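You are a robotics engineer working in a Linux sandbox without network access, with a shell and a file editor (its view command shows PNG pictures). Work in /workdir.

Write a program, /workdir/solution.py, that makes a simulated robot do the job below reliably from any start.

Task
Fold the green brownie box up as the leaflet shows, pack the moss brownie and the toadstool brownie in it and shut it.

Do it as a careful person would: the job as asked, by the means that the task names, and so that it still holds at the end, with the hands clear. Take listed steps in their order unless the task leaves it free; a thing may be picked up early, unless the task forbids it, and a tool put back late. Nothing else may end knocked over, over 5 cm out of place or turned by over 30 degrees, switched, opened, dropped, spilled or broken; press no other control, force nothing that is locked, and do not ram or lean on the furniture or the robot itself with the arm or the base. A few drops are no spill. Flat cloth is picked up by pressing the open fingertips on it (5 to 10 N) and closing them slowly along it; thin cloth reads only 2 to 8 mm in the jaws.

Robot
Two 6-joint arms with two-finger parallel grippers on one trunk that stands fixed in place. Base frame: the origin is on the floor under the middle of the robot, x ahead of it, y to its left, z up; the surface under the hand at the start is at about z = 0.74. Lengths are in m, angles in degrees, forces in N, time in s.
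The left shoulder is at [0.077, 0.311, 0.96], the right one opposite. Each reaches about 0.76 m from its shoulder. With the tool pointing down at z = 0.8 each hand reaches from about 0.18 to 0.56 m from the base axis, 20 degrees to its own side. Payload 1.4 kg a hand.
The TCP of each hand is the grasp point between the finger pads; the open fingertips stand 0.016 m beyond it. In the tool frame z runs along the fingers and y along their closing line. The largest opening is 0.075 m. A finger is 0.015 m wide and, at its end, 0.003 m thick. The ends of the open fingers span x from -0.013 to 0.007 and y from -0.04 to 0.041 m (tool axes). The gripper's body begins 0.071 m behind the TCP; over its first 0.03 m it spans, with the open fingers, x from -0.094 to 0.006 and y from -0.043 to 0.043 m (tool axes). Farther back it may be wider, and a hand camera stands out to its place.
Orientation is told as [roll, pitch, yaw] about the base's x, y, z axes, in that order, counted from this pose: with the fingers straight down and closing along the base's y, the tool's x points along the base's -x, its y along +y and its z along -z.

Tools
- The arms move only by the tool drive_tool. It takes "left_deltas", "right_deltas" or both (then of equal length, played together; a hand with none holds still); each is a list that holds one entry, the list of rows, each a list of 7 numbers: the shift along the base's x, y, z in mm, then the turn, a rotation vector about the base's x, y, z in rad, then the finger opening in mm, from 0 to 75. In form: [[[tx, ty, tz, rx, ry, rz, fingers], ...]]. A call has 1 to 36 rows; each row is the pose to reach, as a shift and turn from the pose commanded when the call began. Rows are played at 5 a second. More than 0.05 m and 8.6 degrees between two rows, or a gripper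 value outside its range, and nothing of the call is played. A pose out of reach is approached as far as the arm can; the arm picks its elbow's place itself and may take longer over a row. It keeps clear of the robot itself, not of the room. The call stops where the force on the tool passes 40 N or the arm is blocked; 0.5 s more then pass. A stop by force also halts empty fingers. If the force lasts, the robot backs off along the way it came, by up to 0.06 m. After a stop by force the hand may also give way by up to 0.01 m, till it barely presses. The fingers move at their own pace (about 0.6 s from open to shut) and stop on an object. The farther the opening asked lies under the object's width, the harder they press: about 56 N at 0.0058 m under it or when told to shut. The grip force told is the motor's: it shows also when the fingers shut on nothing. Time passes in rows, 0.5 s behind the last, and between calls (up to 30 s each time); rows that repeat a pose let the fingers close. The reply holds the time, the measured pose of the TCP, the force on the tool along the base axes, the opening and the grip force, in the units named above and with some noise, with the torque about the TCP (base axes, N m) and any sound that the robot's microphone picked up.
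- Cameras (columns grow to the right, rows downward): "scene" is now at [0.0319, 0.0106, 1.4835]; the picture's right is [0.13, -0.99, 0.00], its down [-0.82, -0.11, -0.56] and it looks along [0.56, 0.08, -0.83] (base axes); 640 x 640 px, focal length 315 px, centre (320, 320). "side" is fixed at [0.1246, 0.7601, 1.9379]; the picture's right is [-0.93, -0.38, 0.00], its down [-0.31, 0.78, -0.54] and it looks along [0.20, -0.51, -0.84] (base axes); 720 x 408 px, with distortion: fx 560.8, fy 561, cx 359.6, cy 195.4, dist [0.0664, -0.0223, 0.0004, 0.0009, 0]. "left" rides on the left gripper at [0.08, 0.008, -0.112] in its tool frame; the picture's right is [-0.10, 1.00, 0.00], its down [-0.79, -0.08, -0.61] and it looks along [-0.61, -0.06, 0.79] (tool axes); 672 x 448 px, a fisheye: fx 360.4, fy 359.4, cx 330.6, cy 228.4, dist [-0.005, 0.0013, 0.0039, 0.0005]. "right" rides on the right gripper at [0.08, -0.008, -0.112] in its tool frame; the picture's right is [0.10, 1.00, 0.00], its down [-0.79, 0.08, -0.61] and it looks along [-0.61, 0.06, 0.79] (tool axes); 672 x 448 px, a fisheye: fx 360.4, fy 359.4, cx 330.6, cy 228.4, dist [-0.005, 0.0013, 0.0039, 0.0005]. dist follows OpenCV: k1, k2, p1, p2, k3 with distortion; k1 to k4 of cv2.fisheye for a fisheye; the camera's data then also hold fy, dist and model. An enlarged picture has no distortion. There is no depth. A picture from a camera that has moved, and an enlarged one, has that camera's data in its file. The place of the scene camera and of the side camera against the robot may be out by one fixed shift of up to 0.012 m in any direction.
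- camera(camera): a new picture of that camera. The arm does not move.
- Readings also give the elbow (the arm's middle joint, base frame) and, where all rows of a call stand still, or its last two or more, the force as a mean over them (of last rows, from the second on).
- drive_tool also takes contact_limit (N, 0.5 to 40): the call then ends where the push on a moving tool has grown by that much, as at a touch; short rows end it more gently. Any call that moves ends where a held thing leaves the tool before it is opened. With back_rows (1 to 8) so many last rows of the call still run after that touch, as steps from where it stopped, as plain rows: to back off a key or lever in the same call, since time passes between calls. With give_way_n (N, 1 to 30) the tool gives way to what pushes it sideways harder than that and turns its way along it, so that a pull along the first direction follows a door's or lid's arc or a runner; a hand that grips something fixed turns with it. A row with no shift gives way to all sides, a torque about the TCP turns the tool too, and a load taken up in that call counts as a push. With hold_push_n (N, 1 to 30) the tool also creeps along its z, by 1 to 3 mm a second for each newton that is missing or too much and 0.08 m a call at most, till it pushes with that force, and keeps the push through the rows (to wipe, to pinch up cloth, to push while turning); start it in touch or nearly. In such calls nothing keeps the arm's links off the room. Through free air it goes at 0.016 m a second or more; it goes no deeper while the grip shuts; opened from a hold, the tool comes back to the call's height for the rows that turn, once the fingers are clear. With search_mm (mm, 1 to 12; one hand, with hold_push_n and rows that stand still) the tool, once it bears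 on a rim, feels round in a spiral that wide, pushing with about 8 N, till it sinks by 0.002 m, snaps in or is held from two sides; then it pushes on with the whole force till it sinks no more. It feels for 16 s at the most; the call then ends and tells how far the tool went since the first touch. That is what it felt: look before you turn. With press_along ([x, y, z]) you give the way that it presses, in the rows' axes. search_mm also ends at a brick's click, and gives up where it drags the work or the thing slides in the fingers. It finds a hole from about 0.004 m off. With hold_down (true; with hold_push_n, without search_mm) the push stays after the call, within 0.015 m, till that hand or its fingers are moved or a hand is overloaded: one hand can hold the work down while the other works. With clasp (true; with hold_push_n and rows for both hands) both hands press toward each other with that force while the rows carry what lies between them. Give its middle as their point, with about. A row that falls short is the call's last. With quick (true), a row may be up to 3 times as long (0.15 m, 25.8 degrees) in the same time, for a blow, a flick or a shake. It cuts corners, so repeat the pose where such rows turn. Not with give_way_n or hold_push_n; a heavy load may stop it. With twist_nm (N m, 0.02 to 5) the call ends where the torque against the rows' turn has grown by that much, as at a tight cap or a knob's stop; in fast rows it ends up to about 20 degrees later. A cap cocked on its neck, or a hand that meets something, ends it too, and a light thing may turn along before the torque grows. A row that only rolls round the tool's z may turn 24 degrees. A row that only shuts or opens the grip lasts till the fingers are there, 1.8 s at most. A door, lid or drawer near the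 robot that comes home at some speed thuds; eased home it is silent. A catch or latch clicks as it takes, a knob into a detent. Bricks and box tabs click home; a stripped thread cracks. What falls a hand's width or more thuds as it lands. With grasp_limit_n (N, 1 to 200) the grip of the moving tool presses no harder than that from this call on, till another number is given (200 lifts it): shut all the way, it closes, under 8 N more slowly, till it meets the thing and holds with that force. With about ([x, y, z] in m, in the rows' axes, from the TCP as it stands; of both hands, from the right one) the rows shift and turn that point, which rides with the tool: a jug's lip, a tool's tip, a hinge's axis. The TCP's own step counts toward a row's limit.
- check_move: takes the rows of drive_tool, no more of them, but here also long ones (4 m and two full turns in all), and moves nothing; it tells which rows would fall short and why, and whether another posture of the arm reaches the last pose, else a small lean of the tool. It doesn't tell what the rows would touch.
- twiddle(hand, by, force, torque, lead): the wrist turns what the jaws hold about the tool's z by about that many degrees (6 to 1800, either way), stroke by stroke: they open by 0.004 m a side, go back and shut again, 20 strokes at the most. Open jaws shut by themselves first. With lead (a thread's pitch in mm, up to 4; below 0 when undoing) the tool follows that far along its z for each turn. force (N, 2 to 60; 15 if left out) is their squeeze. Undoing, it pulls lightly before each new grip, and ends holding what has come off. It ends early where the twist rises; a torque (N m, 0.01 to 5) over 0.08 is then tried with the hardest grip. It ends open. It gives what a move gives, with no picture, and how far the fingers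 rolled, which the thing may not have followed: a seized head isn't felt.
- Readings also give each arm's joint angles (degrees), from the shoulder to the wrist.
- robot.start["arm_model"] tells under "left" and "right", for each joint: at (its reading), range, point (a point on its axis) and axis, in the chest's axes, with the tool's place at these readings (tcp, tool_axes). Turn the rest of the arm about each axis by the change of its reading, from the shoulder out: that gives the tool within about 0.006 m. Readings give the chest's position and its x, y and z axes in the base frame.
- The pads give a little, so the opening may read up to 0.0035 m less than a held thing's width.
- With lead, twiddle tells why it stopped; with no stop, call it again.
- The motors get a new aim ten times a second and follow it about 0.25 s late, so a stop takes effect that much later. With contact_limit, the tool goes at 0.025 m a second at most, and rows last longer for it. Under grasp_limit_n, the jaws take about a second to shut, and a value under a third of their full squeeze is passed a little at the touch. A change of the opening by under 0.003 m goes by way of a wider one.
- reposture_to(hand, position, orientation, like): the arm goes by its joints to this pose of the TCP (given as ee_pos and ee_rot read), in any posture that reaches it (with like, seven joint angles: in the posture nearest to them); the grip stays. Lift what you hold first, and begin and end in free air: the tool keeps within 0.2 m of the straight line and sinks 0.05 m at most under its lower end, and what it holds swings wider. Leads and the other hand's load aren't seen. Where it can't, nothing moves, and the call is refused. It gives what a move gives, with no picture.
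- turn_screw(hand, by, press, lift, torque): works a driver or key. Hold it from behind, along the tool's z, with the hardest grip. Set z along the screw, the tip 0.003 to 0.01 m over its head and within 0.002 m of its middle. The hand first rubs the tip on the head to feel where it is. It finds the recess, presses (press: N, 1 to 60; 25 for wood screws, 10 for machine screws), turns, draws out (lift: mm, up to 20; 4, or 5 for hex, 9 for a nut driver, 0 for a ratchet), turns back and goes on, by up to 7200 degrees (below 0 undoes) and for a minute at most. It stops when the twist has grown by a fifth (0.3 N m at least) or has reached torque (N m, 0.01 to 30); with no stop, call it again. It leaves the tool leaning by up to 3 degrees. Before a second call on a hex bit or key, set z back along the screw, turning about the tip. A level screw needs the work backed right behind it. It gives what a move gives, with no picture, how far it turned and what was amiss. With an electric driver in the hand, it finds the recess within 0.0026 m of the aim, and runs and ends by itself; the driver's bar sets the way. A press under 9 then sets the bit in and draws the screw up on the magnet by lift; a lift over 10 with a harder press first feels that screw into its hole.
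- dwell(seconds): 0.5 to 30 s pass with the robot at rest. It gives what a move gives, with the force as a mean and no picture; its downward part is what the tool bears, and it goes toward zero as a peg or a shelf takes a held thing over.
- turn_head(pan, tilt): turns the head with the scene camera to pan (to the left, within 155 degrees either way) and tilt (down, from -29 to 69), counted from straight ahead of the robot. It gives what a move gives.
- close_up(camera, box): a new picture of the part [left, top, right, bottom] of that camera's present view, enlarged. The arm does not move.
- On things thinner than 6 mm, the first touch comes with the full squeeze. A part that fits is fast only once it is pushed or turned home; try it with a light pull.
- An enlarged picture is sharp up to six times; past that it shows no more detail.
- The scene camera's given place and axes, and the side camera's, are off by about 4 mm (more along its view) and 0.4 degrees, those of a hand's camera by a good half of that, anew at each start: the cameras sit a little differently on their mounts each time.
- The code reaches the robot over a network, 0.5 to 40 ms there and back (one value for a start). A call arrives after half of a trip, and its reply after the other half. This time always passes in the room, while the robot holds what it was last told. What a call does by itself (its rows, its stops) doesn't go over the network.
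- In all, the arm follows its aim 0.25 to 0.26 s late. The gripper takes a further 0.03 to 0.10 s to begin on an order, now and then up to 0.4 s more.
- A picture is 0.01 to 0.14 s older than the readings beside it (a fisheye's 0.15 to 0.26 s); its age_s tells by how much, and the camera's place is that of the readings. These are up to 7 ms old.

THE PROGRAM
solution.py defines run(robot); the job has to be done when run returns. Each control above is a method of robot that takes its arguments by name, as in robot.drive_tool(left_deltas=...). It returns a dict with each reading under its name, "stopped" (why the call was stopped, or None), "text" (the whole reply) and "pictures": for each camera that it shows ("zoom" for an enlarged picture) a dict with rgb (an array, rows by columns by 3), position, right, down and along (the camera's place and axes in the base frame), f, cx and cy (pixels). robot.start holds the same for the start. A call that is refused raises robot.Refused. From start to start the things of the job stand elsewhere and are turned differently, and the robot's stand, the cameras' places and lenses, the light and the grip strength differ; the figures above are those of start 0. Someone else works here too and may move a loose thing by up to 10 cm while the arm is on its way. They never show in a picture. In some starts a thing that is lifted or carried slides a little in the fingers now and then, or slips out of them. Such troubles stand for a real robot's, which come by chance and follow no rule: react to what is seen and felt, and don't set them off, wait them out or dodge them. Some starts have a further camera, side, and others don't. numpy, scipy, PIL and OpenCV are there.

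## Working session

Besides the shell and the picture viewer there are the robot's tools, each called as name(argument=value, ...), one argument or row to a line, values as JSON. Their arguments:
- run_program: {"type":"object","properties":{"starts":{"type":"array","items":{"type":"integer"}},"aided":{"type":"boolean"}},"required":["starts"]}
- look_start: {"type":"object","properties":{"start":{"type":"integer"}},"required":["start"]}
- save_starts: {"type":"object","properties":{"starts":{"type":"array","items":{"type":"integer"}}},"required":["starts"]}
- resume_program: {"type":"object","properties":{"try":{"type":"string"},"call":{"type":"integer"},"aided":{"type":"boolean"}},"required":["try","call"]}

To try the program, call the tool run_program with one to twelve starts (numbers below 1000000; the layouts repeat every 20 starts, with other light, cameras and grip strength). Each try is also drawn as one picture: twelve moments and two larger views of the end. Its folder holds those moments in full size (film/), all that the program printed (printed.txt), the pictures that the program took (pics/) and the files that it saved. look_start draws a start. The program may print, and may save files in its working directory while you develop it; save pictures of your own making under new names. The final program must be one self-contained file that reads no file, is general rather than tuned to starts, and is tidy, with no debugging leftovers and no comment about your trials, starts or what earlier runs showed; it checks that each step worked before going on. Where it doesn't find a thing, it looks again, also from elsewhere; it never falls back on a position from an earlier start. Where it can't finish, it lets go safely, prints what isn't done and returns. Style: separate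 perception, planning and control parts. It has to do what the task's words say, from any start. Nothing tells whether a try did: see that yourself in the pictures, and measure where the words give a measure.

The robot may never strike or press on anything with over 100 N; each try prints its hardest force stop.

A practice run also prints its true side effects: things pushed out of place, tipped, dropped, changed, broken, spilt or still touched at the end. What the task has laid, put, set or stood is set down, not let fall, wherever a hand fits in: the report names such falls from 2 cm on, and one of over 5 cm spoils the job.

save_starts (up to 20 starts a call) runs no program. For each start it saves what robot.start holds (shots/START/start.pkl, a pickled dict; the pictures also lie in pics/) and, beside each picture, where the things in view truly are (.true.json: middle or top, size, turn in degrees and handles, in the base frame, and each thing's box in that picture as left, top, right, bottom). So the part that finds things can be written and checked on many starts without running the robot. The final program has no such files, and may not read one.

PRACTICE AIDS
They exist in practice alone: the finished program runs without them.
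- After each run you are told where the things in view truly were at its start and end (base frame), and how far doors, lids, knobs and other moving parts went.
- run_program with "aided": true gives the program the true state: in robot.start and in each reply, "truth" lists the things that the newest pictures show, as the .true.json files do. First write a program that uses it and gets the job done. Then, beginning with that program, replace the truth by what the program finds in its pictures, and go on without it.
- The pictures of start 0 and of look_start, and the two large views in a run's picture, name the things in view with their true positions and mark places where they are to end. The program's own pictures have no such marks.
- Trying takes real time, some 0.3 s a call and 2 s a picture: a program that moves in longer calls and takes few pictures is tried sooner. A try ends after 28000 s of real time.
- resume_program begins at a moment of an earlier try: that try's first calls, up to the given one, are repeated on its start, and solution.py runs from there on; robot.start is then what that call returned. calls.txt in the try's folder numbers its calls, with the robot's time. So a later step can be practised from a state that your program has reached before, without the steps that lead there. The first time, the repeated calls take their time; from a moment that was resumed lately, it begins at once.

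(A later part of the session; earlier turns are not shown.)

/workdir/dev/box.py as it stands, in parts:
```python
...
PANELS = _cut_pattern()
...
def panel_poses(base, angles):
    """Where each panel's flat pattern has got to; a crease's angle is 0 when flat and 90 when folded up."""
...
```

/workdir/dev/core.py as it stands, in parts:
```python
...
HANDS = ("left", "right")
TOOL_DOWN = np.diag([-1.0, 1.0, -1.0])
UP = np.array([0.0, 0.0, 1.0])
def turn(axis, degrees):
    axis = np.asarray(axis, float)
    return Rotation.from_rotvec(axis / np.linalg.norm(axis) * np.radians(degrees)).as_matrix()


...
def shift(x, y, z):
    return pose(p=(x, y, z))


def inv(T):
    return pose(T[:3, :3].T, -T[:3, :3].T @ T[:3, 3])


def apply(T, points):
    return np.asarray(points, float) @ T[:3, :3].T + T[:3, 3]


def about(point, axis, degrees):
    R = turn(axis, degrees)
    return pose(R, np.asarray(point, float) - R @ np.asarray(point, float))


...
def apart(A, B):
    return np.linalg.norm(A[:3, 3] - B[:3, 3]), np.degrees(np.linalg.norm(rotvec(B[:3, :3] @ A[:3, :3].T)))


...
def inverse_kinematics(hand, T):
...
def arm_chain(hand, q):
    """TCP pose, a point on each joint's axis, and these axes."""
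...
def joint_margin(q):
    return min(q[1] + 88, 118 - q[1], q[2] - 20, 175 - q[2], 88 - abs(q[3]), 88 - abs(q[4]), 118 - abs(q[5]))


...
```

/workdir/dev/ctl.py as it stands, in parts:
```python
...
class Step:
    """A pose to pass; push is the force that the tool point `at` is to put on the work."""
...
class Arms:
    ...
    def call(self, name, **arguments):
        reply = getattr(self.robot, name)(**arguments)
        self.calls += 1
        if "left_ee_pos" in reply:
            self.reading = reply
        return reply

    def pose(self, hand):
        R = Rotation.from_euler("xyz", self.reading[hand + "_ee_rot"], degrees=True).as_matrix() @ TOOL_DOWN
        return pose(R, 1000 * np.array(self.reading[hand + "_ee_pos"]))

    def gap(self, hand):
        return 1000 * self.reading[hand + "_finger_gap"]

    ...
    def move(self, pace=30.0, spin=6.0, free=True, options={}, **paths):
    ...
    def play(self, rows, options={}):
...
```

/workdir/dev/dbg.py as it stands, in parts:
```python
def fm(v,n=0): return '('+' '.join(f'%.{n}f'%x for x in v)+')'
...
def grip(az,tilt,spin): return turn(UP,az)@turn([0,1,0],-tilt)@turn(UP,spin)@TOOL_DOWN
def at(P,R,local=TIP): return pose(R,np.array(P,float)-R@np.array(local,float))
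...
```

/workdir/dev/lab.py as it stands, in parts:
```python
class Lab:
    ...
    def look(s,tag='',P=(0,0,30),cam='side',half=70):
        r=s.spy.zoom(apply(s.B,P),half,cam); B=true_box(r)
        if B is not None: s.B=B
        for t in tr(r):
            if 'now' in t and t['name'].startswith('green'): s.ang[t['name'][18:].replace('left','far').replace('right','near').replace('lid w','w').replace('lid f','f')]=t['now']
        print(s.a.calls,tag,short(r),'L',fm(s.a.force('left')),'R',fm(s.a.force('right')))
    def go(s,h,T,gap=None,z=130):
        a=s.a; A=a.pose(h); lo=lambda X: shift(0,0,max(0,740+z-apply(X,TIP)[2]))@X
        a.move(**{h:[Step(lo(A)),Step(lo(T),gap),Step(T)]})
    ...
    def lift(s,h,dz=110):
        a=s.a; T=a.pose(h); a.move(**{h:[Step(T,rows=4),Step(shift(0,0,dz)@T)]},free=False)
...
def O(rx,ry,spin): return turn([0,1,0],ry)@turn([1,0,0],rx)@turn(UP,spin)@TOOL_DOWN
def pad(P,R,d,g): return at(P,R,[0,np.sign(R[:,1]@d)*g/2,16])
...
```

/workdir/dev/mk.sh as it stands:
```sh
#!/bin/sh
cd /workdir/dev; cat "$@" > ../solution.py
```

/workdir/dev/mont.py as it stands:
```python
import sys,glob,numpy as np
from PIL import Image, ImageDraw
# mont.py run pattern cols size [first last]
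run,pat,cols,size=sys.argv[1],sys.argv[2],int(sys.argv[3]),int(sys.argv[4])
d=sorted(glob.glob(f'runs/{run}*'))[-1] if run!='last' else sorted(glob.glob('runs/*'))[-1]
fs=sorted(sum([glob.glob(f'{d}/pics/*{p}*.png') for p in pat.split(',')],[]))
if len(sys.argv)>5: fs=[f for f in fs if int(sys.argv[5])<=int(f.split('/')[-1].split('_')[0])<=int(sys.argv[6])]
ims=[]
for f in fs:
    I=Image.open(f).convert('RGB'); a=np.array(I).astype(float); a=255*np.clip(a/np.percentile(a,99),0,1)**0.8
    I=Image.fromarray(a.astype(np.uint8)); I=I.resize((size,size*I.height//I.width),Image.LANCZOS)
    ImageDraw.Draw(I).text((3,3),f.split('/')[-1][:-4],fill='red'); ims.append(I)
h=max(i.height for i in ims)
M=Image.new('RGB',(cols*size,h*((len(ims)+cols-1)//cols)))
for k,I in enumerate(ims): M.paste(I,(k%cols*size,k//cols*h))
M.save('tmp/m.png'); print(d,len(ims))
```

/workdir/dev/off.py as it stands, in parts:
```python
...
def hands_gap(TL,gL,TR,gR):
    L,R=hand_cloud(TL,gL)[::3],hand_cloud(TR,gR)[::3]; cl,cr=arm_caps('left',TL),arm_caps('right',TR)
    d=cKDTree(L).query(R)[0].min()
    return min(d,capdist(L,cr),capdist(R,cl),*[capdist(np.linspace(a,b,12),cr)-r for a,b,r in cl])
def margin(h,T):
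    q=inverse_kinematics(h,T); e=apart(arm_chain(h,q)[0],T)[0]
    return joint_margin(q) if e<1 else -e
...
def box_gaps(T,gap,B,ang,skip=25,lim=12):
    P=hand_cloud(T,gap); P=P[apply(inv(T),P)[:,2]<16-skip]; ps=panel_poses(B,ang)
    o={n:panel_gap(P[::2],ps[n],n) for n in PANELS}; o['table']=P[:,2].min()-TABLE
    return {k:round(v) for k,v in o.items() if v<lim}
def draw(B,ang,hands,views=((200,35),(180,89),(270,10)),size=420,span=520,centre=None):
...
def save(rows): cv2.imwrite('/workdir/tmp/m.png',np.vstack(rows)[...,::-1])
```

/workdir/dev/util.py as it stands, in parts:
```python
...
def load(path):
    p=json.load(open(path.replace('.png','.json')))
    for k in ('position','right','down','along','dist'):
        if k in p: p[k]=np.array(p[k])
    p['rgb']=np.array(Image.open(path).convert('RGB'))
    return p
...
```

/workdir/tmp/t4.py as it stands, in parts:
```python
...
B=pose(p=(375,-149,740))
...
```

View /workdir/tmp/m.png

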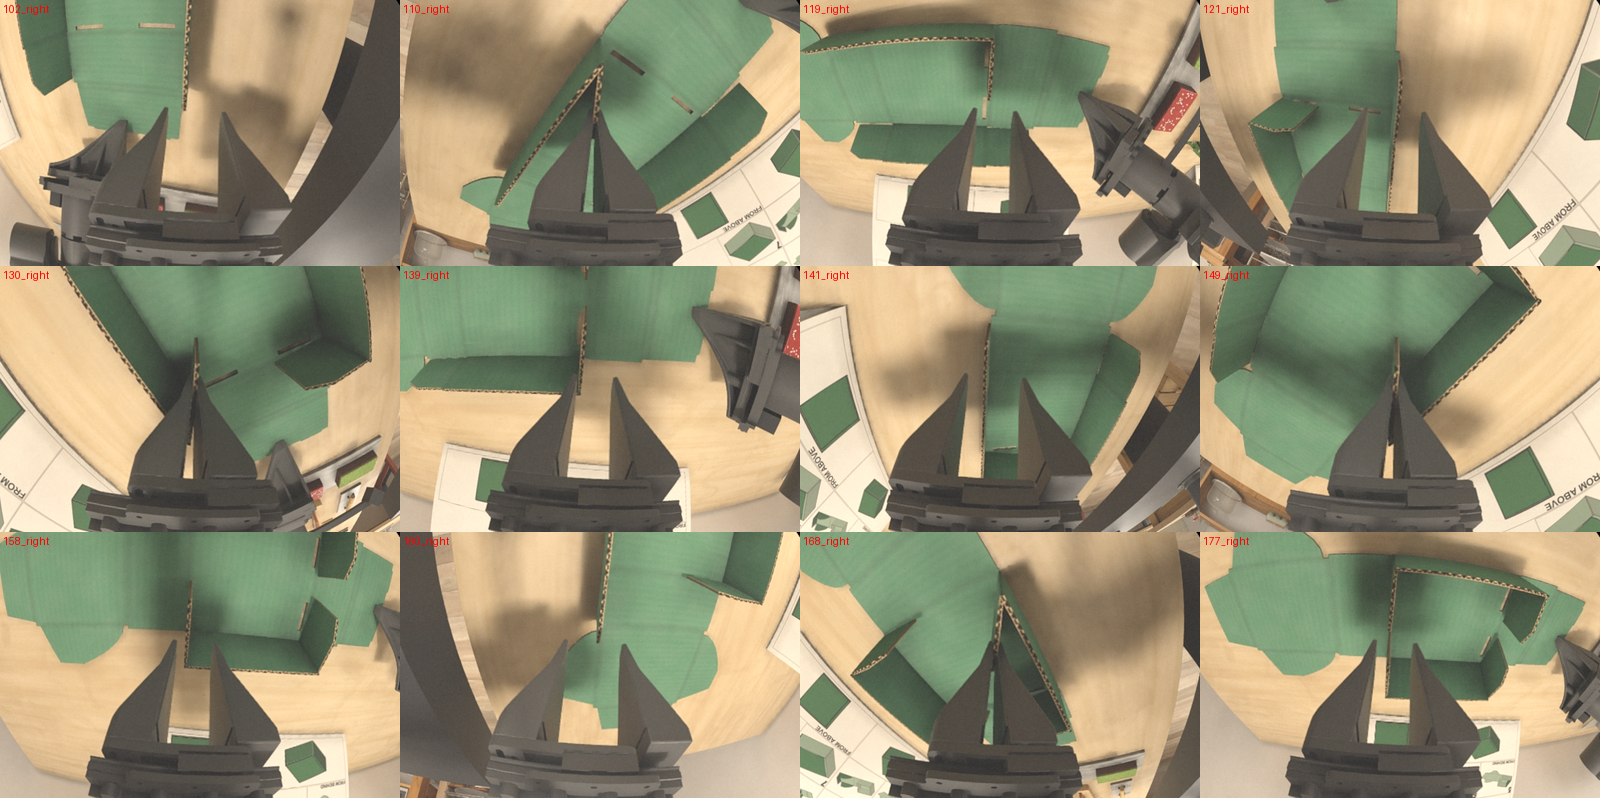

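```bash
cd /workdir/dev; cat > e14.py <<'E'
import pickle
def run(robot):
    s=Lab(robot); a=s.a; log=[]
    def snap(cam):
        r=a.call('camera',camera=cam); p=r['pictures'][cam]
        log.append(dict(cam=cam,pic={k:v for k,v in p.items() if k!='rgb'},B=s.B,T={h:a.pose(h) for h in HANDS},gap={h:a.gap(h) for h in HANDS},aim=dict(a.aim),q={h:a.reading[h+'_joint angles'] for h in HANDS}))
    a.move(pace=45,spin=8,left=[Step(at([250,420,940],grip(30,0,0)))],right=[Step(at([150,-560,940],grip(-70,0,0)))])
    a.call('turn_head',pan=-8,tilt=62); snap('scene')
    for h,P,R in (('right',[0,-200,110],O(0,0,0)),('right',[100,0,30],O(0,-5,90)),('right',[-100,0,30],O(0,5,90)),('right',[0,0,110],O(25,0,45)),('right',[-60,100,70],O(0,0,-30)),('right',[60,-100,70],O(0,0,-90)),
                  ('left',[0,170,30],O(0,10,0)),('left',[0,80,110],O(-25,0,-90)),('left',[-100,40,40],O(-25,0,-45))):
        T=s.B@at(P,R)
        if h=='left' and len(log)==7: a.move(pace=45,spin=8,right=[Step(at([250,-400,940],grip(0,0,0)))])
        if joint_margin(inverse_kinematics(h,T))<3 or apart(arm_chain(h,inverse_kinematics(h,T))[0],T)[0]>1: log.append(None); continue
        try: a.move(pace=45,spin=8,**{h:[Step(T)]})
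        except Blocked as e: print('blocked',P)
        snap(h)
    pickle.dump(log,open('log.pkl','wb'))
E
./mk.sh core.py box.py ctl.py dbg.py lab.py e14.py
```

```text
(no output)
```

run_program(
  starts=[0,4,6,9],
  aided=true,
)

```text
start 0: the program ran to its end; ended at 28 s after 20 calls; force stops 0; side effects: none; picture: runs/027_start0/film.png
truly, at the start (base frame, m): green brownie box middle [0.409, -0.101, 0.741], turned 162.0 degrees; moss brownie middle [0.554, 0.136, 0.758], turned -113.0 degrees; green brownie box inside top [0.409, -0.103, 0.743], turned 162.0 degrees; toadstool brownie middle [0.664, 0.089, 0.758], turned -113.0 degrees; green brownie box back wall middle [0.377, -0.199, 0.741], turned to -0.0 degrees (shut 90.0, open 0.0); green brownie box right back ear middle [0.281, -0.161, 0.741], turned to 0.0 degrees (shut 90.0, open 0.0); green brownie box right side middle [0.312, -0.068, 0.741], turned to -0.0 degrees (shut 90.0, open 0.0); green brownie box lid middle [0.346, -0.292, 0.741], turned to -0.0 degrees (shut 90.0, open 0.0); wafer ridge roll middle [0.298, 0.37, 0.76], turned 0.0 degrees; green brownie box right lid wing middle [0.259, -0.267, 0.741], turned to 0.0 degrees (shut 90.0, open 0.0); green brownie box left back ear middle [0.476, -0.226, 0.741], turned to 0.0 degrees (shut 90.0, open 0.0); cottage door middle [0.408, 0.422, 0.775], turned -90.0 degrees; marble wafer board middle [0.298, 0.37, 0.748], turned -90.0 degrees; green brownie box left side middle [0.507, -0.134, 0.741], turned to -0.0 degrees (shut 90.0, open 0.0); green brownie box left lid wing middle [0.43, -0.324, 0.741], turned to 0.0 degrees (shut 90.0, open 0.0); forked fir half middle [0.458, 0.412, 0.788], turned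 -90.0 degrees
truly, at the end (base frame, m): green brownie box middle [0.409, -0.101, 0.741], turned 162.0 degrees; moss brownie middle [0.554, 0.136, 0.758], turned -113.0 degrees; green brownie box inside top [0.409, -0.103, 0.743], turned 162.0 degrees; toadstool brownie middle [0.664, 0.089, 0.758], turned -113.0 degrees; green brownie box right side middle [0.312, -0.068, 0.741], turned to -0.0 degrees (shut 90.0, open 0.0); green brownie box right front ear middle [0.343, 0.024, 0.741], turned to -0.0 degrees (shut 90.0, open 0.0); green brownie box front wall middle [0.442, -0.003, 0.741], turned to -0.0 degrees (shut 90.0, open 0.0); green brownie box wall top middle [0.453, 0.03, 0.741], turned to -0.0 degrees (shut 90.0, open 0.0); green brownie box right back ear middle [0.281, -0.161, 0.741], turned to 0.0 degrees (shut 90.0, open 0.0); green brownie box inner wall middle [0.464, 0.063, 0.741], turned to -0.0 degrees (shut 90.0, open 0.0); green brownie box back wall middle [0.377, -0.199, 0.741], turned to -0.0 degrees (shut 90.0, open 0.0); green brownie box left side middle [0.507, -0.134, 0.741], turned to -0.0 degrees (shut 90.0, open 0.0); green brownie box left front ear middle [0.538, -0.041, 0.741], turned to -0.0 degrees (shut 90.0, open 0.0); green brownie box lid flap middle [0.316, -0.38, 0.741], turned to -0.0 degrees (shut 90.0, open 0.0); green brownie box right lid wing middle [0.259, -0.267, 0.741], turned to 0.0 degrees (shut 90.0, open 0.0); green brownie box left back ear middle [0.476, -0.226, 0.741], turned to 0.0 degrees (shut 90.0, open 0.0)
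truly, parts that move: green brownie box back wall turns from 90 (shut) to 0 (open) degrees: -0 at the start, -0 to -0 on the way, -0 at the end; green brownie box right back ear turns from 90 (shut) to 0 (open) degrees: 0 at the start, 0 to 0 on the way, 0 at the end; green brownie box right side turns from 90 (shut) to 0 (open) degrees: -0 at the start, -0 to -0 on the way, -0 at the end; green brownie box lid turns from 90 (shut) to 0 (open) degrees: -0 at the start, -0 to -0 on the way, -0 at the end; green brownie box right lid wing turns from 90 (shut) to 0 (open) degrees: 0 at the start, 0 to 0 on the way, 0 at the end; green brownie box left back ear turns from 90 (shut) to 0 (open) degrees: 0 at the start, 0 to 0 on the way, 0 at the end; green brownie box left side turns from 90 (shut) to 0 (open) degrees: -0 at the start, -0 to -0 on the way, -0 at the end; green brownie box left lid wing turns from 90 (shut) to 0 (open) degrees: 0 at the start, 0 to 0 on the way, 0 at the end

start 4: the program ran to its end; ended at 30 s after 22 calls; force stops 0; side effects: none; picture: runs/027_start4/film.png
truly, at the start (base frame, m): green brownie box middle [0.365, -0.176, 0.741], turned 171.0 degrees; moss brownie middle [0.345, 0.155, 0.758], turned -109.0 degrees; green brownie box inside top [0.364, -0.178, 0.743], turned 171.0 degrees; toadstool brownie middle [0.459, 0.117, 0.758], turned -109.0 degrees; cottage door middle [0.358, 0.472, 0.775], turned -90.0 degrees; forked fir half middle [0.408, 0.462, 0.788], turned -90.0 degrees; pointed fir half middle [0.458, 0.462, 0.792], turned -90.0 degrees; cottage fence middle [0.358, 0.375, 0.771], turned -90.0 degrees; forked fir half middle [0.408, 0.358, 0.788], turned -90.0 degrees; fir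 drying rack middle [0.408, 0.41, 0.749], turned -90.0 degrees; wafer ridge roll middle [0.248, 0.42, 0.76], turned 0.0 degrees; pointed fir half middle [0.458, 0.358, 0.792], turned -90.0 degrees; marble wafer board middle [0.248, 0.42, 0.748], turned -90.0 degrees; green brownie box right side middle [0.263, -0.16, 0.741], turned to -0.0 degrees (shut 90.0, open 0.0); green brownie box right back ear middle [0.247, -0.256, 0.741], turned to 0.0 degrees (shut 90.0, open 0.0); green brownie box right front ear middle [0.279, -0.063, 0.741], turned to -0.0 degrees (shut 90.0, open 0.0)
truly, at the end (base frame, m): green brownie box middle [0.365, -0.176, 0.741], turned 171.0 degrees; moss brownie middle [0.345, 0.155, 0.758], turned -109.0 degrees; green brownie box inside top [0.364, -0.178, 0.743], turned 171.0 degrees; toadstool brownie middle [0.459, 0.117, 0.758], turned -109.0 degrees; green brownie box right front ear middle [0.279, -0.063, 0.741], turned to -0.0 degrees (shut 90.0, open 0.0); green brownie box right side middle [0.263, -0.16, 0.741], turned to -0.0 degrees (shut 90.0, open 0.0); green brownie box front wall middle [0.381, -0.074, 0.741], turned to -0.0 degrees (shut 90.0, open 0.0); green brownie box wall top middle [0.387, -0.04, 0.741], turned to -0.0 degrees (shut 90.0, open 0.0); green brownie box inner wall middle [0.392, -0.006, 0.741], turned to -0.0 degrees (shut 90.0, open 0.0); green brownie box right back ear middle [0.247, -0.256, 0.741], turned to 0.0 degrees (shut 90.0, open 0.0); green brownie box back wall middle [0.348, -0.278, 0.741], turned to -0.0 degrees (shut 90.0, open 0.0); green brownie box left front ear middle [0.482, -0.096, 0.741], turned to -0.0 degrees (shut 90.0, open 0.0); green brownie box right lid wing middle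 [0.243, -0.364, 0.741], turned to 0.0 degrees (shut 90.0, open 0.0); green brownie box left side middle [0.467, -0.193, 0.741], turned to -0.0 degrees (shut 90.0, open 0.0); green brownie box lid middle [0.333, -0.375, 0.741], turned to -0.0 degrees (shut 90.0, open 0.0); green brownie box lid flap middle [0.318, -0.467, 0.741], turned to -0.0 degrees (shut 90.0, open 0.0)
truly, parts that move: green brownie box right side turns from 90 (shut) to 0 (open) degrees: -0 at the start, -0 to -0 on the way, -0 at the end; green brownie box right back ear turns from 90 (shut) to 0 (open) degrees: 0 at the start, 0 to 0 on the way, 0 at the end; green brownie box right front ear turns from 90 (shut) to 0 (open) degrees: -0 at the start, -0 to -0 on the way, -0 at the end; green brownie box lid flap turns from 90 (shut) to 0 (open) degrees: -0 at the start, -0 to -0 on the way, -0 at the end; green brownie box right lid wing turns from 90 (shut) to 0 (open) degrees: 0 at the start, 0 to 0 on the way, 0 at the end; green brownie box lid turns from 90 (shut) to 0 (open) degrees: -0 at the start, -0 to -0 on the way, -0 at the end; green brownie box left lid wing turns from 90 (shut) to 0 (open) degrees: 0 at the start, 0 to 0 on the way, 0 at the end; green brownie box back wall turns from 90 (shut) to 0 (open) degrees: -0 at the start, -0 to -0 on the way, -0 at the end

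start 6: the program ran to its end; ended at 26 s after 18 calls; force stops 0; side effects: none; picture: runs/027_start6/film.png
truly, at the start (base frame, m): green brownie box middle [0.448, -0.182, 0.741], turned 156.0 degrees; moss brownie middle [0.554, 0.151, 0.758], turned -120.0 degrees; green brownie box inside top [0.448, -0.183, 0.743], turned 156.0 degrees; toadstool brownie middle [0.658, 0.092, 0.758], turned -120.0 degrees; green brownie box right back ear middle [0.315, -0.229, 0.741], turned to 0.0 degrees (shut 90.0, open 0.0); green brownie box right side middle [0.354, -0.14, 0.741], turned to -0.0 degrees (shut 90.0, open 0.0); green brownie box back wall middle [0.407, -0.276, 0.741], turned to -0.0 degrees (shut 90.0, open 0.0); wafer ridge roll middle [0.348, 0.37, 0.76], turned 0.0 degrees; green brownie box right front ear middle [0.394, -0.051, 0.741], turned to -0.0 degrees (shut 90.0, open 0.0); marble wafer board middle [0.348, 0.37, 0.748], turned -90.0 degrees; green brownie box right lid wing middle [0.283, -0.332, 0.741], turned to 0.0 degrees (shut 90.0, open 0.0); green brownie box lid middle [0.367, -0.366, 0.741], turned to -0.0 degrees (shut 90.0, open 0.0); green brownie box front wall middle [0.49, -0.087, 0.741], turned to -0.0 degrees (shut 90.0, open 0.0); cottage door middle [0.458, 0.422, 0.775], turned -90.0 degrees; green brownie box left back ear middle [0.503, -0.313, 0.741], turned to 0.0 degrees (shut 90.0, open 0.0); green brownie box left side middle [0.543, -0.223, 0.741], turned to -0.0 degrees (shut 90.0, open 0.0)
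truly, at the end (base frame, m): green brownie box middle [0.448, -0.182, 0.741], turned 156.0 degrees; moss brownie middle [0.554, 0.151, 0.758], turned -120.0 degrees; green brownie box inside top [0.448, -0.183, 0.743], turned 156.0 degrees; toadstool brownie middle [0.658, 0.092, 0.758], turned -120.0 degrees; green brownie box right side middle [0.354, -0.14, 0.741], turned to -0.0 degrees (shut 90.0, open 0.0); green brownie box right front ear middle [0.394, -0.051, 0.741], turned to -0.0 degrees (shut 90.0, open 0.0); green brownie box front wall middle [0.49, -0.087, 0.741], turned to -0.0 degrees (shut 90.0, open 0.0); green brownie box wall top middle [0.504, -0.055, 0.741], turned to -0.0 degrees (shut 90.0, open 0.0); green brownie box right back ear middle [0.315, -0.229, 0.741], turned to 0.0 degrees (shut 90.0, open 0.0); green brownie box inner wall middle [0.518, -0.024, 0.741], turned to -0.0 degrees (shut 90.0, open 0.0); green brownie box back wall middle [0.407, -0.276, 0.741], turned to -0.0 degrees (shut 90.0, open 0.0); green brownie box left side middle [0.543, -0.223, 0.741], turned to -0.0 degrees (shut 90.0, open 0.0); green brownie box left front ear middle [0.582, -0.134, 0.741], turned to -0.0 degrees (shut 90.0, open 0.0); green brownie box right lid wing middle [0.283, -0.332, 0.741], turned to 0.0 degrees (shut 90.0, open 0.0); green brownie box lid flap middle [0.33, -0.451, 0.741], turned to -0.0 degrees (shut 90.0, open 0.0); green brownie box lid middle [0.367, -0.366, 0.741], turned to -0.0 degrees (shut 90.0, open 0.0)
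truly, parts that move: green brownie box right back ear turns from 90 (shut) to 0 (open) degrees: 0 at the start, 0 to 0 on the way, 0 at the end; green brownie box right side turns from 90 (shut) to 0 (open) degrees: -0 at the start, -0 to -0 on the way, -0 at the end; green brownie box back wall turns from 90 (shut) to 0 (open) degrees: -0 at the start, -0 to -0 on the way, -0 at the end; green brownie box right front ear turns from 90 (shut) to 0 (open) degrees: -0 at the start, -0 to -0 on the way, -0 at the end; green brownie box right lid wing turns from 90 (shut) to 0 (open) degrees: 0 at the start, 0 to 0 on the way, 0 at the end; green brownie box lid turns from 90 (shut) to 0 (open) degrees: -0 at the start, -0 to -0 on the way, -0 at the end; green brownie box front wall turns from 90 (shut) to 0 (open) degrees: -0 at the start, -0 to -0 on the way, -0 at the end; green brownie box left back ear turns from 90 (shut) to 0 (open) degrees: 0 at the start, 0 to 0 on the way, 0 at the end

start 9: the program ran to its end; ended at 28 s after 20 calls; force stops 0; side effects: none; picture: runs/027_start9/film.png
truly, at the start (base frame, m): green brownie box middle [0.365, -0.219, 0.741], turned 166.0 degrees; moss brownie middle [0.369, 0.096, 0.758], turned -101.0 degrees; green brownie box inside top [0.364, -0.221, 0.743], turned 166.0 degrees; toadstool brownie middle [0.487, 0.073, 0.758], turned -101.0 degrees; cottage door middle [0.408, 0.372, 0.775], turned -90.0 degrees; forked fir half middle [0.458, 0.362, 0.788], turned -90.0 degrees; pointed fir half middle [0.508, 0.362, 0.792], turned -90.0 degrees; wafer ridge roll middle [0.298, 0.32, 0.76], turned 0.0 degrees; marble wafer board middle [0.298, 0.32, 0.748], turned -90.0 degrees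; cottage fence middle [0.408, 0.275, 0.771], turned -90.0 degrees; fir drying rack middle [0.458, 0.31, 0.749], turned -90.0 degrees; green brownie box right side middle [0.264, -0.195, 0.741], turned to -0.0 degrees (shut 90.0, open 0.0); green brownie box back wall middle [0.341, -0.32, 0.741], turned to -0.0 degrees (shut 90.0, open 0.0); green brownie box right back ear middle [0.242, -0.29, 0.741], turned to 0.0 degrees (shut 90.0, open 0.0); forked fir half middle [0.458, 0.258, 0.788], turned -90.0 degrees; green brownie box front wall middle [0.389, -0.119, 0.741], turned to -0.0 degrees (shut 90.0, open 0.0)
truly, at the end (base frame, m): green brownie box middle [0.365, -0.219, 0.741], turned 166.0 degrees; moss brownie middle [0.369, 0.096, 0.758], turned -101.0 degrees; green brownie box inside top [0.364, -0.221, 0.743], turned 166.0 degrees; toadstool brownie middle [0.487, 0.073, 0.758], turned -101.0 degrees; green brownie box right front ear middle [0.288, -0.1, 0.741], turned to -0.0 degrees (shut 90.0, open 0.0); green brownie box right side middle [0.264, -0.195, 0.741], turned to -0.0 degrees (shut 90.0, open 0.0); green brownie box front wall middle [0.389, -0.119, 0.741], turned to -0.0 degrees (shut 90.0, open 0.0); green brownie box wall top middle [0.397, -0.085, 0.741], turned to -0.0 degrees (shut 90.0, open 0.0); green brownie box inner wall middle [0.405, -0.052, 0.741], turned to -0.0 degrees (shut 90.0, open 0.0); green brownie box right back ear middle [0.242, -0.29, 0.741], turned to 0.0 degrees (shut 90.0, open 0.0); green brownie box back wall middle [0.341, -0.32, 0.741], turned to -0.0 degrees (shut 90.0, open 0.0); green brownie box left front ear middle [0.488, -0.149, 0.741], turned to -0.0 degrees (shut 90.0, open 0.0); green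 brownie box right lid wing middle [0.229, -0.397, 0.741], turned to 0.0 degrees (shut 90.0, open 0.0); green brownie box left side middle [0.465, -0.244, 0.741], turned to -0.0 degrees (shut 90.0, open 0.0); green brownie box lid middle [0.317, -0.415, 0.741], turned to -0.0 degrees (shut 90.0, open 0.0); green brownie box lid flap middle [0.296, -0.506, 0.741], turned to -0.0 degrees (shut 90.0, open 0.0)
truly, parts that move: green brownie box right side turns from 90 (shut) to 0 (open) degrees: -0 at the start, -0 to -0 on the way, -0 at the end; green brownie box back wall turns from 90 (shut) to 0 (open) degrees: -0 at the start, -0 to -0 on the way, -0 at the end; green brownie box right back ear turns from 90 (shut) to 0 (open) degrees: 0 at the start, 0 to 0 on the way, 0 at the end; green brownie box front wall turns from 90 (shut) to 0 (open) degrees: -0 at the start, -0 to -0 on the way, -0 at the end; green brownie box lid flap turns from 90 (shut) to 0 (open) degrees: -0 at the start, -0 to -0 on the way, -0 at the end; green brownie box right lid wing turns from 90 (shut) to 0 (open) degrees: 0 at the start, 0 to 0 on the way, 0 at the end; green brownie box lid turns from 90 (shut) to 0 (open) degrees: -0 at the start, -0 to -0 on the way, -0 at the end; green brownie box left lid wing turns from 90 (shut) to 0 (open) degrees: 0 at the start, 0 to 0 on the way, 0 at the end
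```

```bash
cd /workdir; ls -la --time-style=full-iso runs/02[7-9]* runs/030* | grep -E "printed|log"
```

```text
-rw-r--r--  1 agent agent  10431 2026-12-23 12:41:09.526796803 +0000 log.pkl
-rw-r--r--  1 agent agent      0 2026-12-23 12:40:12.331161557 +0000 printed.txt
-rw-r--r--  1 agent agent  11532 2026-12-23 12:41:12.675164442 +0000 log.pkl
-rw-r--r--  1 agent agent      0 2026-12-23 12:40:12.066026699 +0000 printed.txt
-rw-r--r--  1 agent agent   9330 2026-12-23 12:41:01.507274933 +0000 log.pkl
-rw-r--r--  1 agent agent      0 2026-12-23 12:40:11.618697153 +0000 printed.txt
-rw-r--r--  1 agent agent  10431 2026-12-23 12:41:10.188334398 +0000 log.pkl
-rw-r--r--  1 agent agent      0 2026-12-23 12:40:12.186389809 +0000 printed.txtls: cannot access 'runs/030*': No such file or directory
```

```bash
cd /workdir
cat > tmp/t5.py <<'E'
import sys,json,glob; sys.path.insert(0,'dev')
from off import *
def things(n):
    o={}
    for f in glob.glob(f'shots/{n}/pics/*.true.json'):
        for t in json.load(open(f))['things']: o.setdefault(t['name'],t)
    return o
def rect(t):
    c=np.array(t['centre'][:2])*1000; s=np.array(t['size'][:2])*500; R=turn(UP,t['yaw'])[:2,:2]
    g=np.array([(x,y) for x in np.linspace(-1,1,21) for y in np.linspace(-1,1,41)]); return c+(g*s)@R.T
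out=np.vstack([np.linspace(a,b,10) for n in PANELS for a,b in zip(PANELS[n][3],np.roll(PANELS[n][3],-1,0))])
for n in range(20):
    t=things(n); b=t['green brownie box']; m=t['moss brownie']; k=t['toadstool brownie']
    bd=dict(centre=(np.array(m['centre'])+k['centre'])/2,size=[.1,.24],yaw=m['yaw']); tree=cKDTree(rect(bd))
    def d(x,y,yaw=0): return tree.query(out@turn(UP,yaw)[:2,:2].T+[x,y])[0].min()
    r=[next(y for y in range(-300,60,5) if d(x,y+5)<25 or y>50) for x in (375,410)]
    print(n,fm(np.array(b['centre'][:2])*1000),round(b['yaw']%360-180),'gap now',round(d(*np.array(b['centre'][:2])*1000,b['yaw']-180)),'max y',r,'moss',fm(np.array(m['centre'][:2])*1000),'toad',fm(np.array(k['centre'][:2])*1000),m['yaw'])
E
python3 tmp/t5.py
```

```text
0 (409 -101) -18 gap now 16 max y [-50, -115] moss (554 136) toad (664 89) -113.0
1 (270 -127) 3 gap now 85 max y [-110, -125] moss (402 192) toad (513 146) -113.0
2 (368 -106) 1 gap now 50 max y [-85, -85] moss (259 208) toad (379 202) -93.0
3 (489 -118) -29 gap now 70 max y [-110, -105] moss (385 184) toad (502 208) -79.0
4 (365 -176) -9 gap now 46 max y [-160, -175] moss (345 155) toad (459 117) -109.0
5 (331 -52) 5 gap now 87 max y [5, 15] moss (467 325) toad (350 298) 103.0
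6 (448 -182) -24 gap now 82 max y [-35, -95] moss (554 151) toad (658 92) -120.0
7 (272 -33) -13 gap now 31 max y [-5, 5] moss (417 313) toad (303 275) 108.0
8 (405 -176) -22 gap now 61 max y [-135, -145] moss (344 172) toad (460 142) -105.0
9 (365 -219) -14 gap now 52 max y [-200, -205] moss (369 96) toad (487 73) -101.0
10 (301 -74) 1 gap now 8 max y [-95, -95] moss (508 193) toad (388 190) 91.0
11 (394 -152) -11 gap now 26 max y [-145, -150] moss (406 136) toad (526 133) -91.0
12 (358 21) -19 gap now 6 max y [-15, -25] moss (465 263) toad (350 298) 73.0
13 (447 -144) -1 gap now 25 max y [-145, -145] moss (452 139) toad (572 142) -88.0
14 (276 -108) 14 gap now 76 max y [-45, -40] moss (425 257) toad (307 237) 100.0
15 (305 -119) -4 gap now 28 max y [-130, -135] moss (519 138) toad (401 156) 81.0
16 (352 -98) 9 gap now 6 max y [-165, -165] moss (576 132) toad (457 122) 95.0
17 (352 -173) 15 gap now 51 max y [-165, -230] moss (553 45) toad (568 164) -7.0
18 (356 -153) -3 gap now 106 max y [-80, -80] moss (597 188) toad (478 199) 84.0
19 (345 -189) 10 gap now 19 max y [-220, -215] moss (554 114) toad (440 79) 107.0
```

```bash
cd /workdir/dev; cat >> lab.py <<'E'
def side_grip(B,lean,y=-25,tilt=30,depth=28,name='near side'):
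    sx=PANELS[name][1][0]; c,n=np.cos(np.radians(tilt)),np.sin(np.radians(tilt))
    Z=np.array([-sx*c,n,0]); X=np.array([-sx*n,-c,0])
    return panel_poses(B,{name:lean})[name]@at([sx*(134.6-depth),y,1.5],np.c_[X,np.cross(Z,X),Z])
def U(d): return np.array([np.cos(np.radians(d)),np.sin(np.radians(d))])
def roller(B,t1,t23,rho,gap,x=0,d=42,ry=15,f=0,off=0):
    al=t1+t23; H3=np.array([71.5,1.5])+63.2*U(t1)+6.6*U(t1+t23/2)
    L=H3+61*U(al)-(61-d)*U(max(al,103-rho))+(4+off)*U(al-90)
    R=turn([0,1,0],ry)@turn([1,0,0],-rho)@TOOL_DOWN
    return Step(B@pad([x,*L],R,[0,-1,0],gap),gap,push=f*B[:3,:3]@[0,*U(al+90)])
E
cat > ../tmp/t6.py <<'E'
import sys; sys.path.insert(0,'dev')
from off import *
exec(open('dev/lab.py').read())
A0={'near side':82,'far side':82,**{n:90 for n in PANELS if 'ear' in n.split()}}
rows=[]
for by,seq,x in ((-200,[(10,2,45,0),(45,10,45,0),(90,25,45,0)],-35),(-85,[(55,25,45,40),(90,50,45,60),(91,90,35,62),(91,135,14,42),(91,165,3,20),(91,180,0,12)],0)):
  B=pose(p=(375,by,740)); TH=side_grip(B,84); print('R',round(margin('right',TH)))
  for t1,t23,rho,g in seq:
    T=roller(B,t1,t23,rho,g,x).T; A={**A0,'front wall':t1,'wall top':t23/2,'inner wall':t23/2}
    print(t1,t23,round(margin('left',T)),round(hands_gap(T,g,TH,3)),box_gaps(T,g,B,A,skip=0),box_gaps(TH,3,B,A,skip=0))
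    if t23 in (2,90,165): rows.append(draw(B,A,{'left':(T,g),'right':(TH,3)},views=((180,5),(180,89),(240,30)),size=380,span=480))
save(rows)
E
cd ..; python3 tmp/t6.py
```

```text
R 27
10 2 42 213 {'inner wall': -1, 'table': 3} {'near side': -1}
45 10 44 142 {'inner wall': -1} {'near side': -1}
90 25 47 51 {'inner wall': 3} {'near side': -1}
R 32
55 25 41 124 {'inner wall': 1} {'near side': -1}
90 50 42 70 {'front wall': 10, 'wall top': 11, 'inner wall': 4} {'near side': -1}
91 90 49 70 {'front wall': 3, 'inner wall': 3, 'near front ear': 8} {'near side': -1}
91 135 24 49 {'front wall': 1, 'wall top': 9, 'inner wall': 3, 'near front ear': 9, 'far side': 8, 'far front ear': 6} {'near side': -1}
91 165 7 31 {'front wall': -1, 'wall top': 0, 'inner wall': 3, 'near front ear': 9, 'far side': -1, 'far front ear': 1} {'near side': -1}
91 180 3 32 {'front wall': 0, 'wall top': 1, 'inner wall': 2, 'near front ear': 10, 'far side': -1, 'far front ear': 3} {'near side': -1}
```

View /workdir/tmp/m.png

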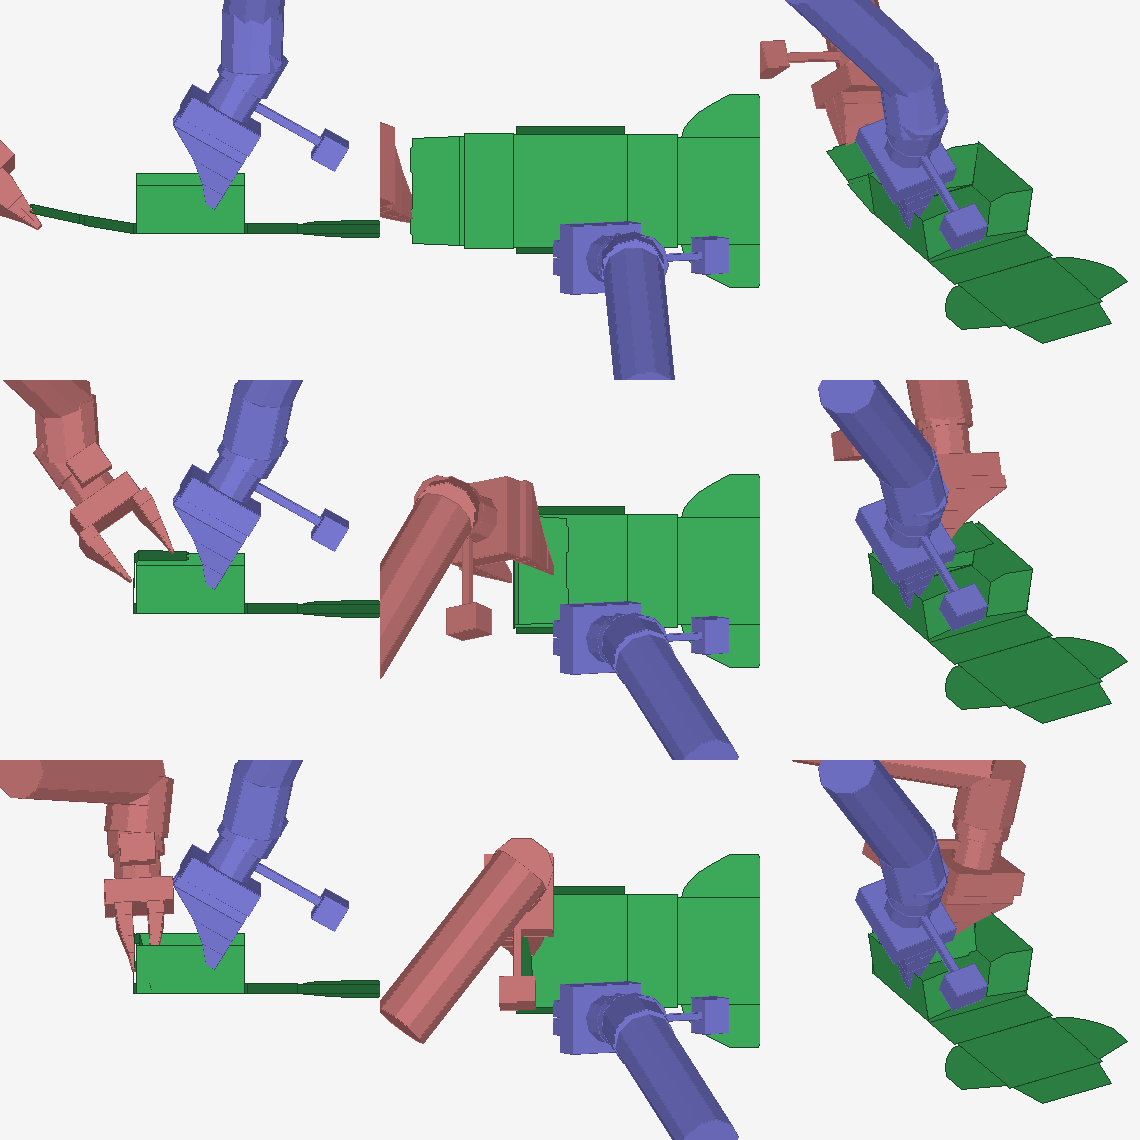

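```bash
cd /workdir; sed -i 's/d=42,ry=15,f=0/d=42,ry=-15,f=0/' dev/lab.py; cat > tmp/t6.py <<'E'
import sys; sys.path.insert(0,'dev')
from off import *
exec(open('dev/lab.py').read())
A0={'near side':82,'far side':82,**{n:90 for n in PANELS if 'ear' in n.split()}}
for nm,sg in (('near side',-1),('far side',1)):
 for by,seq,x in ((-200,[(10,2,45,0),(45,10,45,0),(90,25,45,0)],sg*35),(-85,[(90,50,45,60),(91,90,35,62),(91,135,14,42),(91,180,0,12)],-5-sg*10)):
  B=pose(p=(375,by,740)); TH=side_grip(B,84,name=nm); print(nm,'R',round(margin('right',TH)))
  for t1,t23,rho,g in seq:
    T=roller(B,t1,t23,rho,g,x).T; A={**A0,'front wall':t1,'wall top':t23/2,'inner wall':t23/2}
    print(t1,t23,round(margin('left',T)),round(hands_gap(T,g,TH,3)),{k:v for k,v in box_gaps(T,g,B,A,skip=0).items() if 'side' in k},box_gaps(TH,3,B,A,skip=0))
E
python3 tmp/t6.py
```

```text
near side R 27
10 2 46 207 {} {'near side': -1}
45 10 53 143 {} {'near side': -1}
90 25 68 51 {} {'near side': -1}
near side R 32
90 50 57 63 {} {'near side': -1}
91 90 65 50 {} {'near side': -1}
91 135 65 31 {} {'near side': -1}
91 180 50 24 {} {'near side': -1}
far side R 32
10 2 55 202 {} {'far side': -1}
45 10 58 141 {} {'far side': -1}
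90 25 64 47 {} {'far side': -1}
far side R 45
90 50 55 53 {} {'far side': -1}
91 90 61 31 {} {'far side': -1}
91 135 67 16 {} {'far side': -1}
91 180 52 13 {} {'far side': -1}
```

```bash
cd /workdir/dev; cat > e15.py <<'E'
def run(robot):
    s=Lab(robot); a=s.a
    G=lambda B,dp=28: side_grip(B,83,depth=dp)
    s.go('right',G(s.B,-15),36,110); s.go('left',roller(s.B@shift(0,35,22),10,2,45,0,-35).T,0,60)
    a.move(right=[Step(G(s.B))]); a.play({'right':[(a.aim['right'],0)]*2},dict(grasp_limit_n=200)); s.look('grip %.1f'%a.gap('right'))
    T=a.pose('right'); tilt=about(apply(s.B,[0,-71.5,0]),s.B[:3,0],9); B=s.B.copy()
    a.move(right=[Step(tilt@T,rows=4)],left=[Step(roller(B@shift(0,32,0),12,2,45,0,-35).T,rows=4)],free=False); s.look('tilted'); a.call('camera',camera='left')
    a.move(left=[roller(B,12,2,45,0,-35)],pace=12); s.look('under')
    a.move(right=[Step(T,rows=3),Step(T,push=[0,0,-10],rows=4)],free=False); s.look('down'); B=s.B.copy()
    a.move(left=[roller(B,t,0.28*t,45,0,-35,f=2) for t in np.linspace(15,90,12)],pace=14,free=False); s.look('up')
    B2=pose(p=(375,-85,740)); D=B2@inv(B); T=a.pose('right')
    a.move(left=[Step(roller(B2,90,25,45,0,-10).T,rows=7)],right=[Step(D@T,push=[0,2,-4],rows=5),Step(D@T,push=[0,0,-10],rows=2)],free=False); s.look('shifted'); B=s.B.copy()
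    for seq in ([(90,50,45,45),(91,70,41,60),(91,90,35,62)],[(91,112,25,53),(91,135,14,42)],[(91,150,8,31),(91,165,3,20)],[(91,180,0,12)]):
        a.move(left=[roller(B,*q,5,f=3) for q in seq],pace=7,spin=4,free=False); s.look('roll'); a.call('camera',camera='left')
    r=a.play({'left':[(a.aim['left'],0)]*3},dict(grasp_limit_n=200)); print([ (k,r[k]) for k in r if 'sound' in k or 'hear' in k],a.gap('left')); s.look('pinched')
    a.play({'left':[(a.aim['left'],30)]*3}); s.look('open'); s.lift('left',70)
    T=a.pose('right'); a.move(right=[Step(T,rows=3)],free=False); a.play({'right':[(a.aim['right'],30)]*2}); s.lift('right',80); s.look('end')
E
./mk.sh core.py box.py ctl.py dbg.py lab.py e15.py
```

```text
(no output)
```

resume_program(
  try="026_start2",
  call=149,
  aided=true,
)

```text
start 2: the program ran to its end; ended at 405 s after 39 calls; force stops 0; side effects: none; picture: runs/028_start2/film.png
truly, at the start (base frame, m): green brownie box middle [0.368, -0.106, 0.741], turned -179.0 degrees; moss brownie middle [0.259, 0.208, 0.758], turned -93.0 degrees; green brownie box inside top [0.368, -0.108, 0.743], turned -179.0 degrees; toadstool brownie middle [0.379, 0.202, 0.758], turned -93.0 degrees; green brownie box right side middle [0.265, -0.109, 0.741], turned to -0.0 degrees (shut 90.0, open 0.0); green brownie box front wall middle [0.366, -0.003, 0.741], turned to -0.0 degrees (shut 90.0, open 0.0); green brownie box right front ear middle [0.263, -0.011, 0.741], turned to -0.0 degrees (shut 90.0, open 0.0); green brownie box wall top middle [0.366, 0.032, 0.741], turned to -0.0 degrees (shut 90.0, open 0.0); green brownie box inner wall middle [0.365, 0.066, 0.741], turned to -0.0 degrees (shut 90.0, open 0.0); green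 brownie box right back ear middle [0.267, -0.206, 0.741], turned to 0.0 degrees (shut 90.0, open 0.0); green brownie box back wall middle [0.371, -0.21, 0.741], turned to -0.0 degrees (shut 90.0, open 0.0); green brownie box left side middle [0.472, -0.104, 0.741], turned to -0.0 degrees (shut 90.0, open 0.0); green brownie box left front ear middle [0.469, -0.007, 0.741], turned to -0.0 degrees (shut 90.0, open 0.0); marble brownie board middle [0.319, 0.205, 0.744], turned -93.0 degrees; green brownie box left back ear middle [0.473, -0.202, 0.741], turned to 0.0 degrees (shut 90.0, open 0.0); green brownie box lid middle [0.373, -0.308, 0.741], turned to -0.0 degrees (shut 90.0, open 0.0)
truly, at the end (base frame, m): green brownie box middle [0.388, -0.092, 0.741], turned 177.0 degrees; moss brownie middle [0.259, 0.208, 0.758], turned -93.0 degrees; green brownie box inside top [0.387, -0.094, 0.743], turned 177.0 degrees; toadstool brownie middle [0.379, 0.202, 0.758], turned -93.0 degrees; green brownie box inner wall middle [0.392, -0.001, 0.819], turned to 66.6 degrees (shut 90.0, open 0.0); green brownie box wall top middle [0.393, 0.02, 0.794], turned to 16.5 degrees (shut 90.0, open 0.0); green brownie box right back ear middle [0.336, -0.159, 0.778], turned to 88.6 degrees (shut 90.0, open 0.0); green brownie box right side middle [0.31, -0.089, 0.773], turned to 79.7 degrees (shut 90.0, open 0.0); green brownie box left front ear middle [0.438, -0.026, 0.777], turned to 89.0 degrees (shut 90.0, open 0.0); green brownie box right front ear middle [0.343, -0.022, 0.778], turned to 89.3 degrees (shut 90.0, open 0.0); green brownie box front wall middle [0.392, -0.001, 0.766], turned to 51.5 degrees (shut 90.0, open 0.0); green brownie box left side middle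 [0.464, -0.096, 0.773], turned to 81.1 degrees (shut 90.0, open 0.0); green brownie box left back ear middle [0.431, -0.163, 0.777], turned to 90.2 degrees (shut 90.0, open 0.0); green brownie box back wall middle [0.382, -0.196, 0.742], turned to 0.1 degrees (shut 90.0, open 0.0); green brownie box right lid wing middle [0.287, -0.292, 0.742], turned to 0.8 degrees (shut 90.0, open 0.0); green brownie box lid middle [0.378, -0.293, 0.742], turned to -0.1 degrees (shut 90.0, open 0.0)
truly, parts that move: green brownie box right side turns from 90 (shut) to 0 (open) degrees: -0 at the start, -0 to 83.2 on the way, 79.7 at the end; green brownie box front wall turns from 90 (shut) to 0 (open) degrees: -0 at the start, -4.6 to 92.5 on the way, 51.5 at the end; green brownie box right front ear turns from 90 (shut) to 0 (open) degrees: -0 at the start, -1.1 to 150.9 on the way, 89.3 at the end; green brownie box wall top turns from 90 (shut) to 0 (open) degrees: -0 at the start, -0.2 to 37.5 on the way, 16.5 at the end; green brownie box inner wall turns from 90 (shut) to 0 (open) degrees: -0 at the start, -0 to 115.2 on the way, 66.6 at the end; green brownie box right back ear turns from 90 (shut) to 0 (open) degrees: 0 at the start, -1.7 to 148.6 on the way, 88.6 at the end; green brownie box back wall turns from 90 (shut) to 0 (open) degrees: -0 at the start, -0.9 to 4.5 on the way, 0.1 at the end; green brownie box left side turns from 90 (shut) to 0 (open) degrees: -0 at the start, -0 to 86.7 on the way, 81.1 at the end
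2 resume box(375 -149 742)y-1t0 lfe=89 rfe=90 ls=81 rbe=89 rs=82 L (-1 0 -2) R (-6 2 -2)
7 grip 2.1 box(375 -150 742)y-2t0 rs=82 rbe=89 rfe=90 lbe=90 ls=81 lfe=88 L (1 -1 4) R (0 1 2)
9 tilted box(382 -156 757)y-3t8 rs=80 rbe=89 rfe=90 bw=4 lbe=90 ls=81 lfe=88 L (-5 0 4) R (4 2 -2)
12 under box(382 -156 757)y-2t8 rs=80 rbe=89 rfe=90 bw=4 lbe=90 ls=81 lfe=88 L (-4 4 4) R (4 2 -3)
14 down box(377 -152 742)y-2t0 rs=81 rbe=89 iw=4 wt=5 rfe=90 fw=9 lbe=90 ls=81 lfe=88 L (-4 3 2) R (-5 -3 14)
16 up box(377 -152 741)y-2t0 rs=81 iw=7 rbe=89 wt=9 rfe=91 fw=90 lfe=91 lbe=90 ls=81 L (-6 8 2) R (-4 -2 13)
18 shifted box(387 -92 741)y-2t0 rs=79 iw=6 rbe=89 wt=6 rfe=93 fw=91 lfe=94 lbe=90 ls=81 L (6 -3 -1) R (-3 -7 13)
20 roll box(387 -92 741)y-2t0 wt=38 iw=40 rs=79 fw=92 rbe=89 rfe=103 lfe=104 ls=80 lbe=90 L (-6 5 5) R (-2 -6 13)
23 roll box(387 -92 741)y-2t0 wt=16 iw=81 rs=79 fw=92 rbe=89 rfe=97 lfe=98 ls=80 lbe=90 L (-7 8 13) R (-2 -6 12)
26 roll box(387 -92 741)y-2t0 wt=2 iw=106 rs=80 rbe=89 fw=91 rfe=91 lfe=92 ls=81 lbe=90 L (-7 7 17) R (-1 -6 13)
29 roll box(387 -92 741)y-2t0 wt=6 iw=106 rs=81 rbe=89 fw=90 rfe=91 lfe=91 ls=81 lbe=90 L (-8 7 20) R (-1 -5 13)
[] 12.3
32 pinched box(387 -93 741)y-3t0 wt=6 iw=115 rs=82 rbe=89 fw=90 rfe=90 lfe=90 ls=82 lbe=90 L (-7 7 20) R (0 -4 13)
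34 open box(387 -93 742)y-3t1 wt=19 iw=105 fw=90 rs=82 rbe=89 lfe=90 rfe=90 ls=83 lbe=90 L (-2 1 15) R (-1 -3 13)
39 end box(388 -92 741)y-3t0 iw=67 wt=16 rbe=89 rs=80 lfe=89 rfe=89 fw=52 ls=81 lbe=90 rlw=1 L (-1 1 -3) R (-2 -0 -4)
```

```bash
cd /workdir; python3 dev/mont.py last zoom,left 5 320
```

```text
runs/028_start2 19
```

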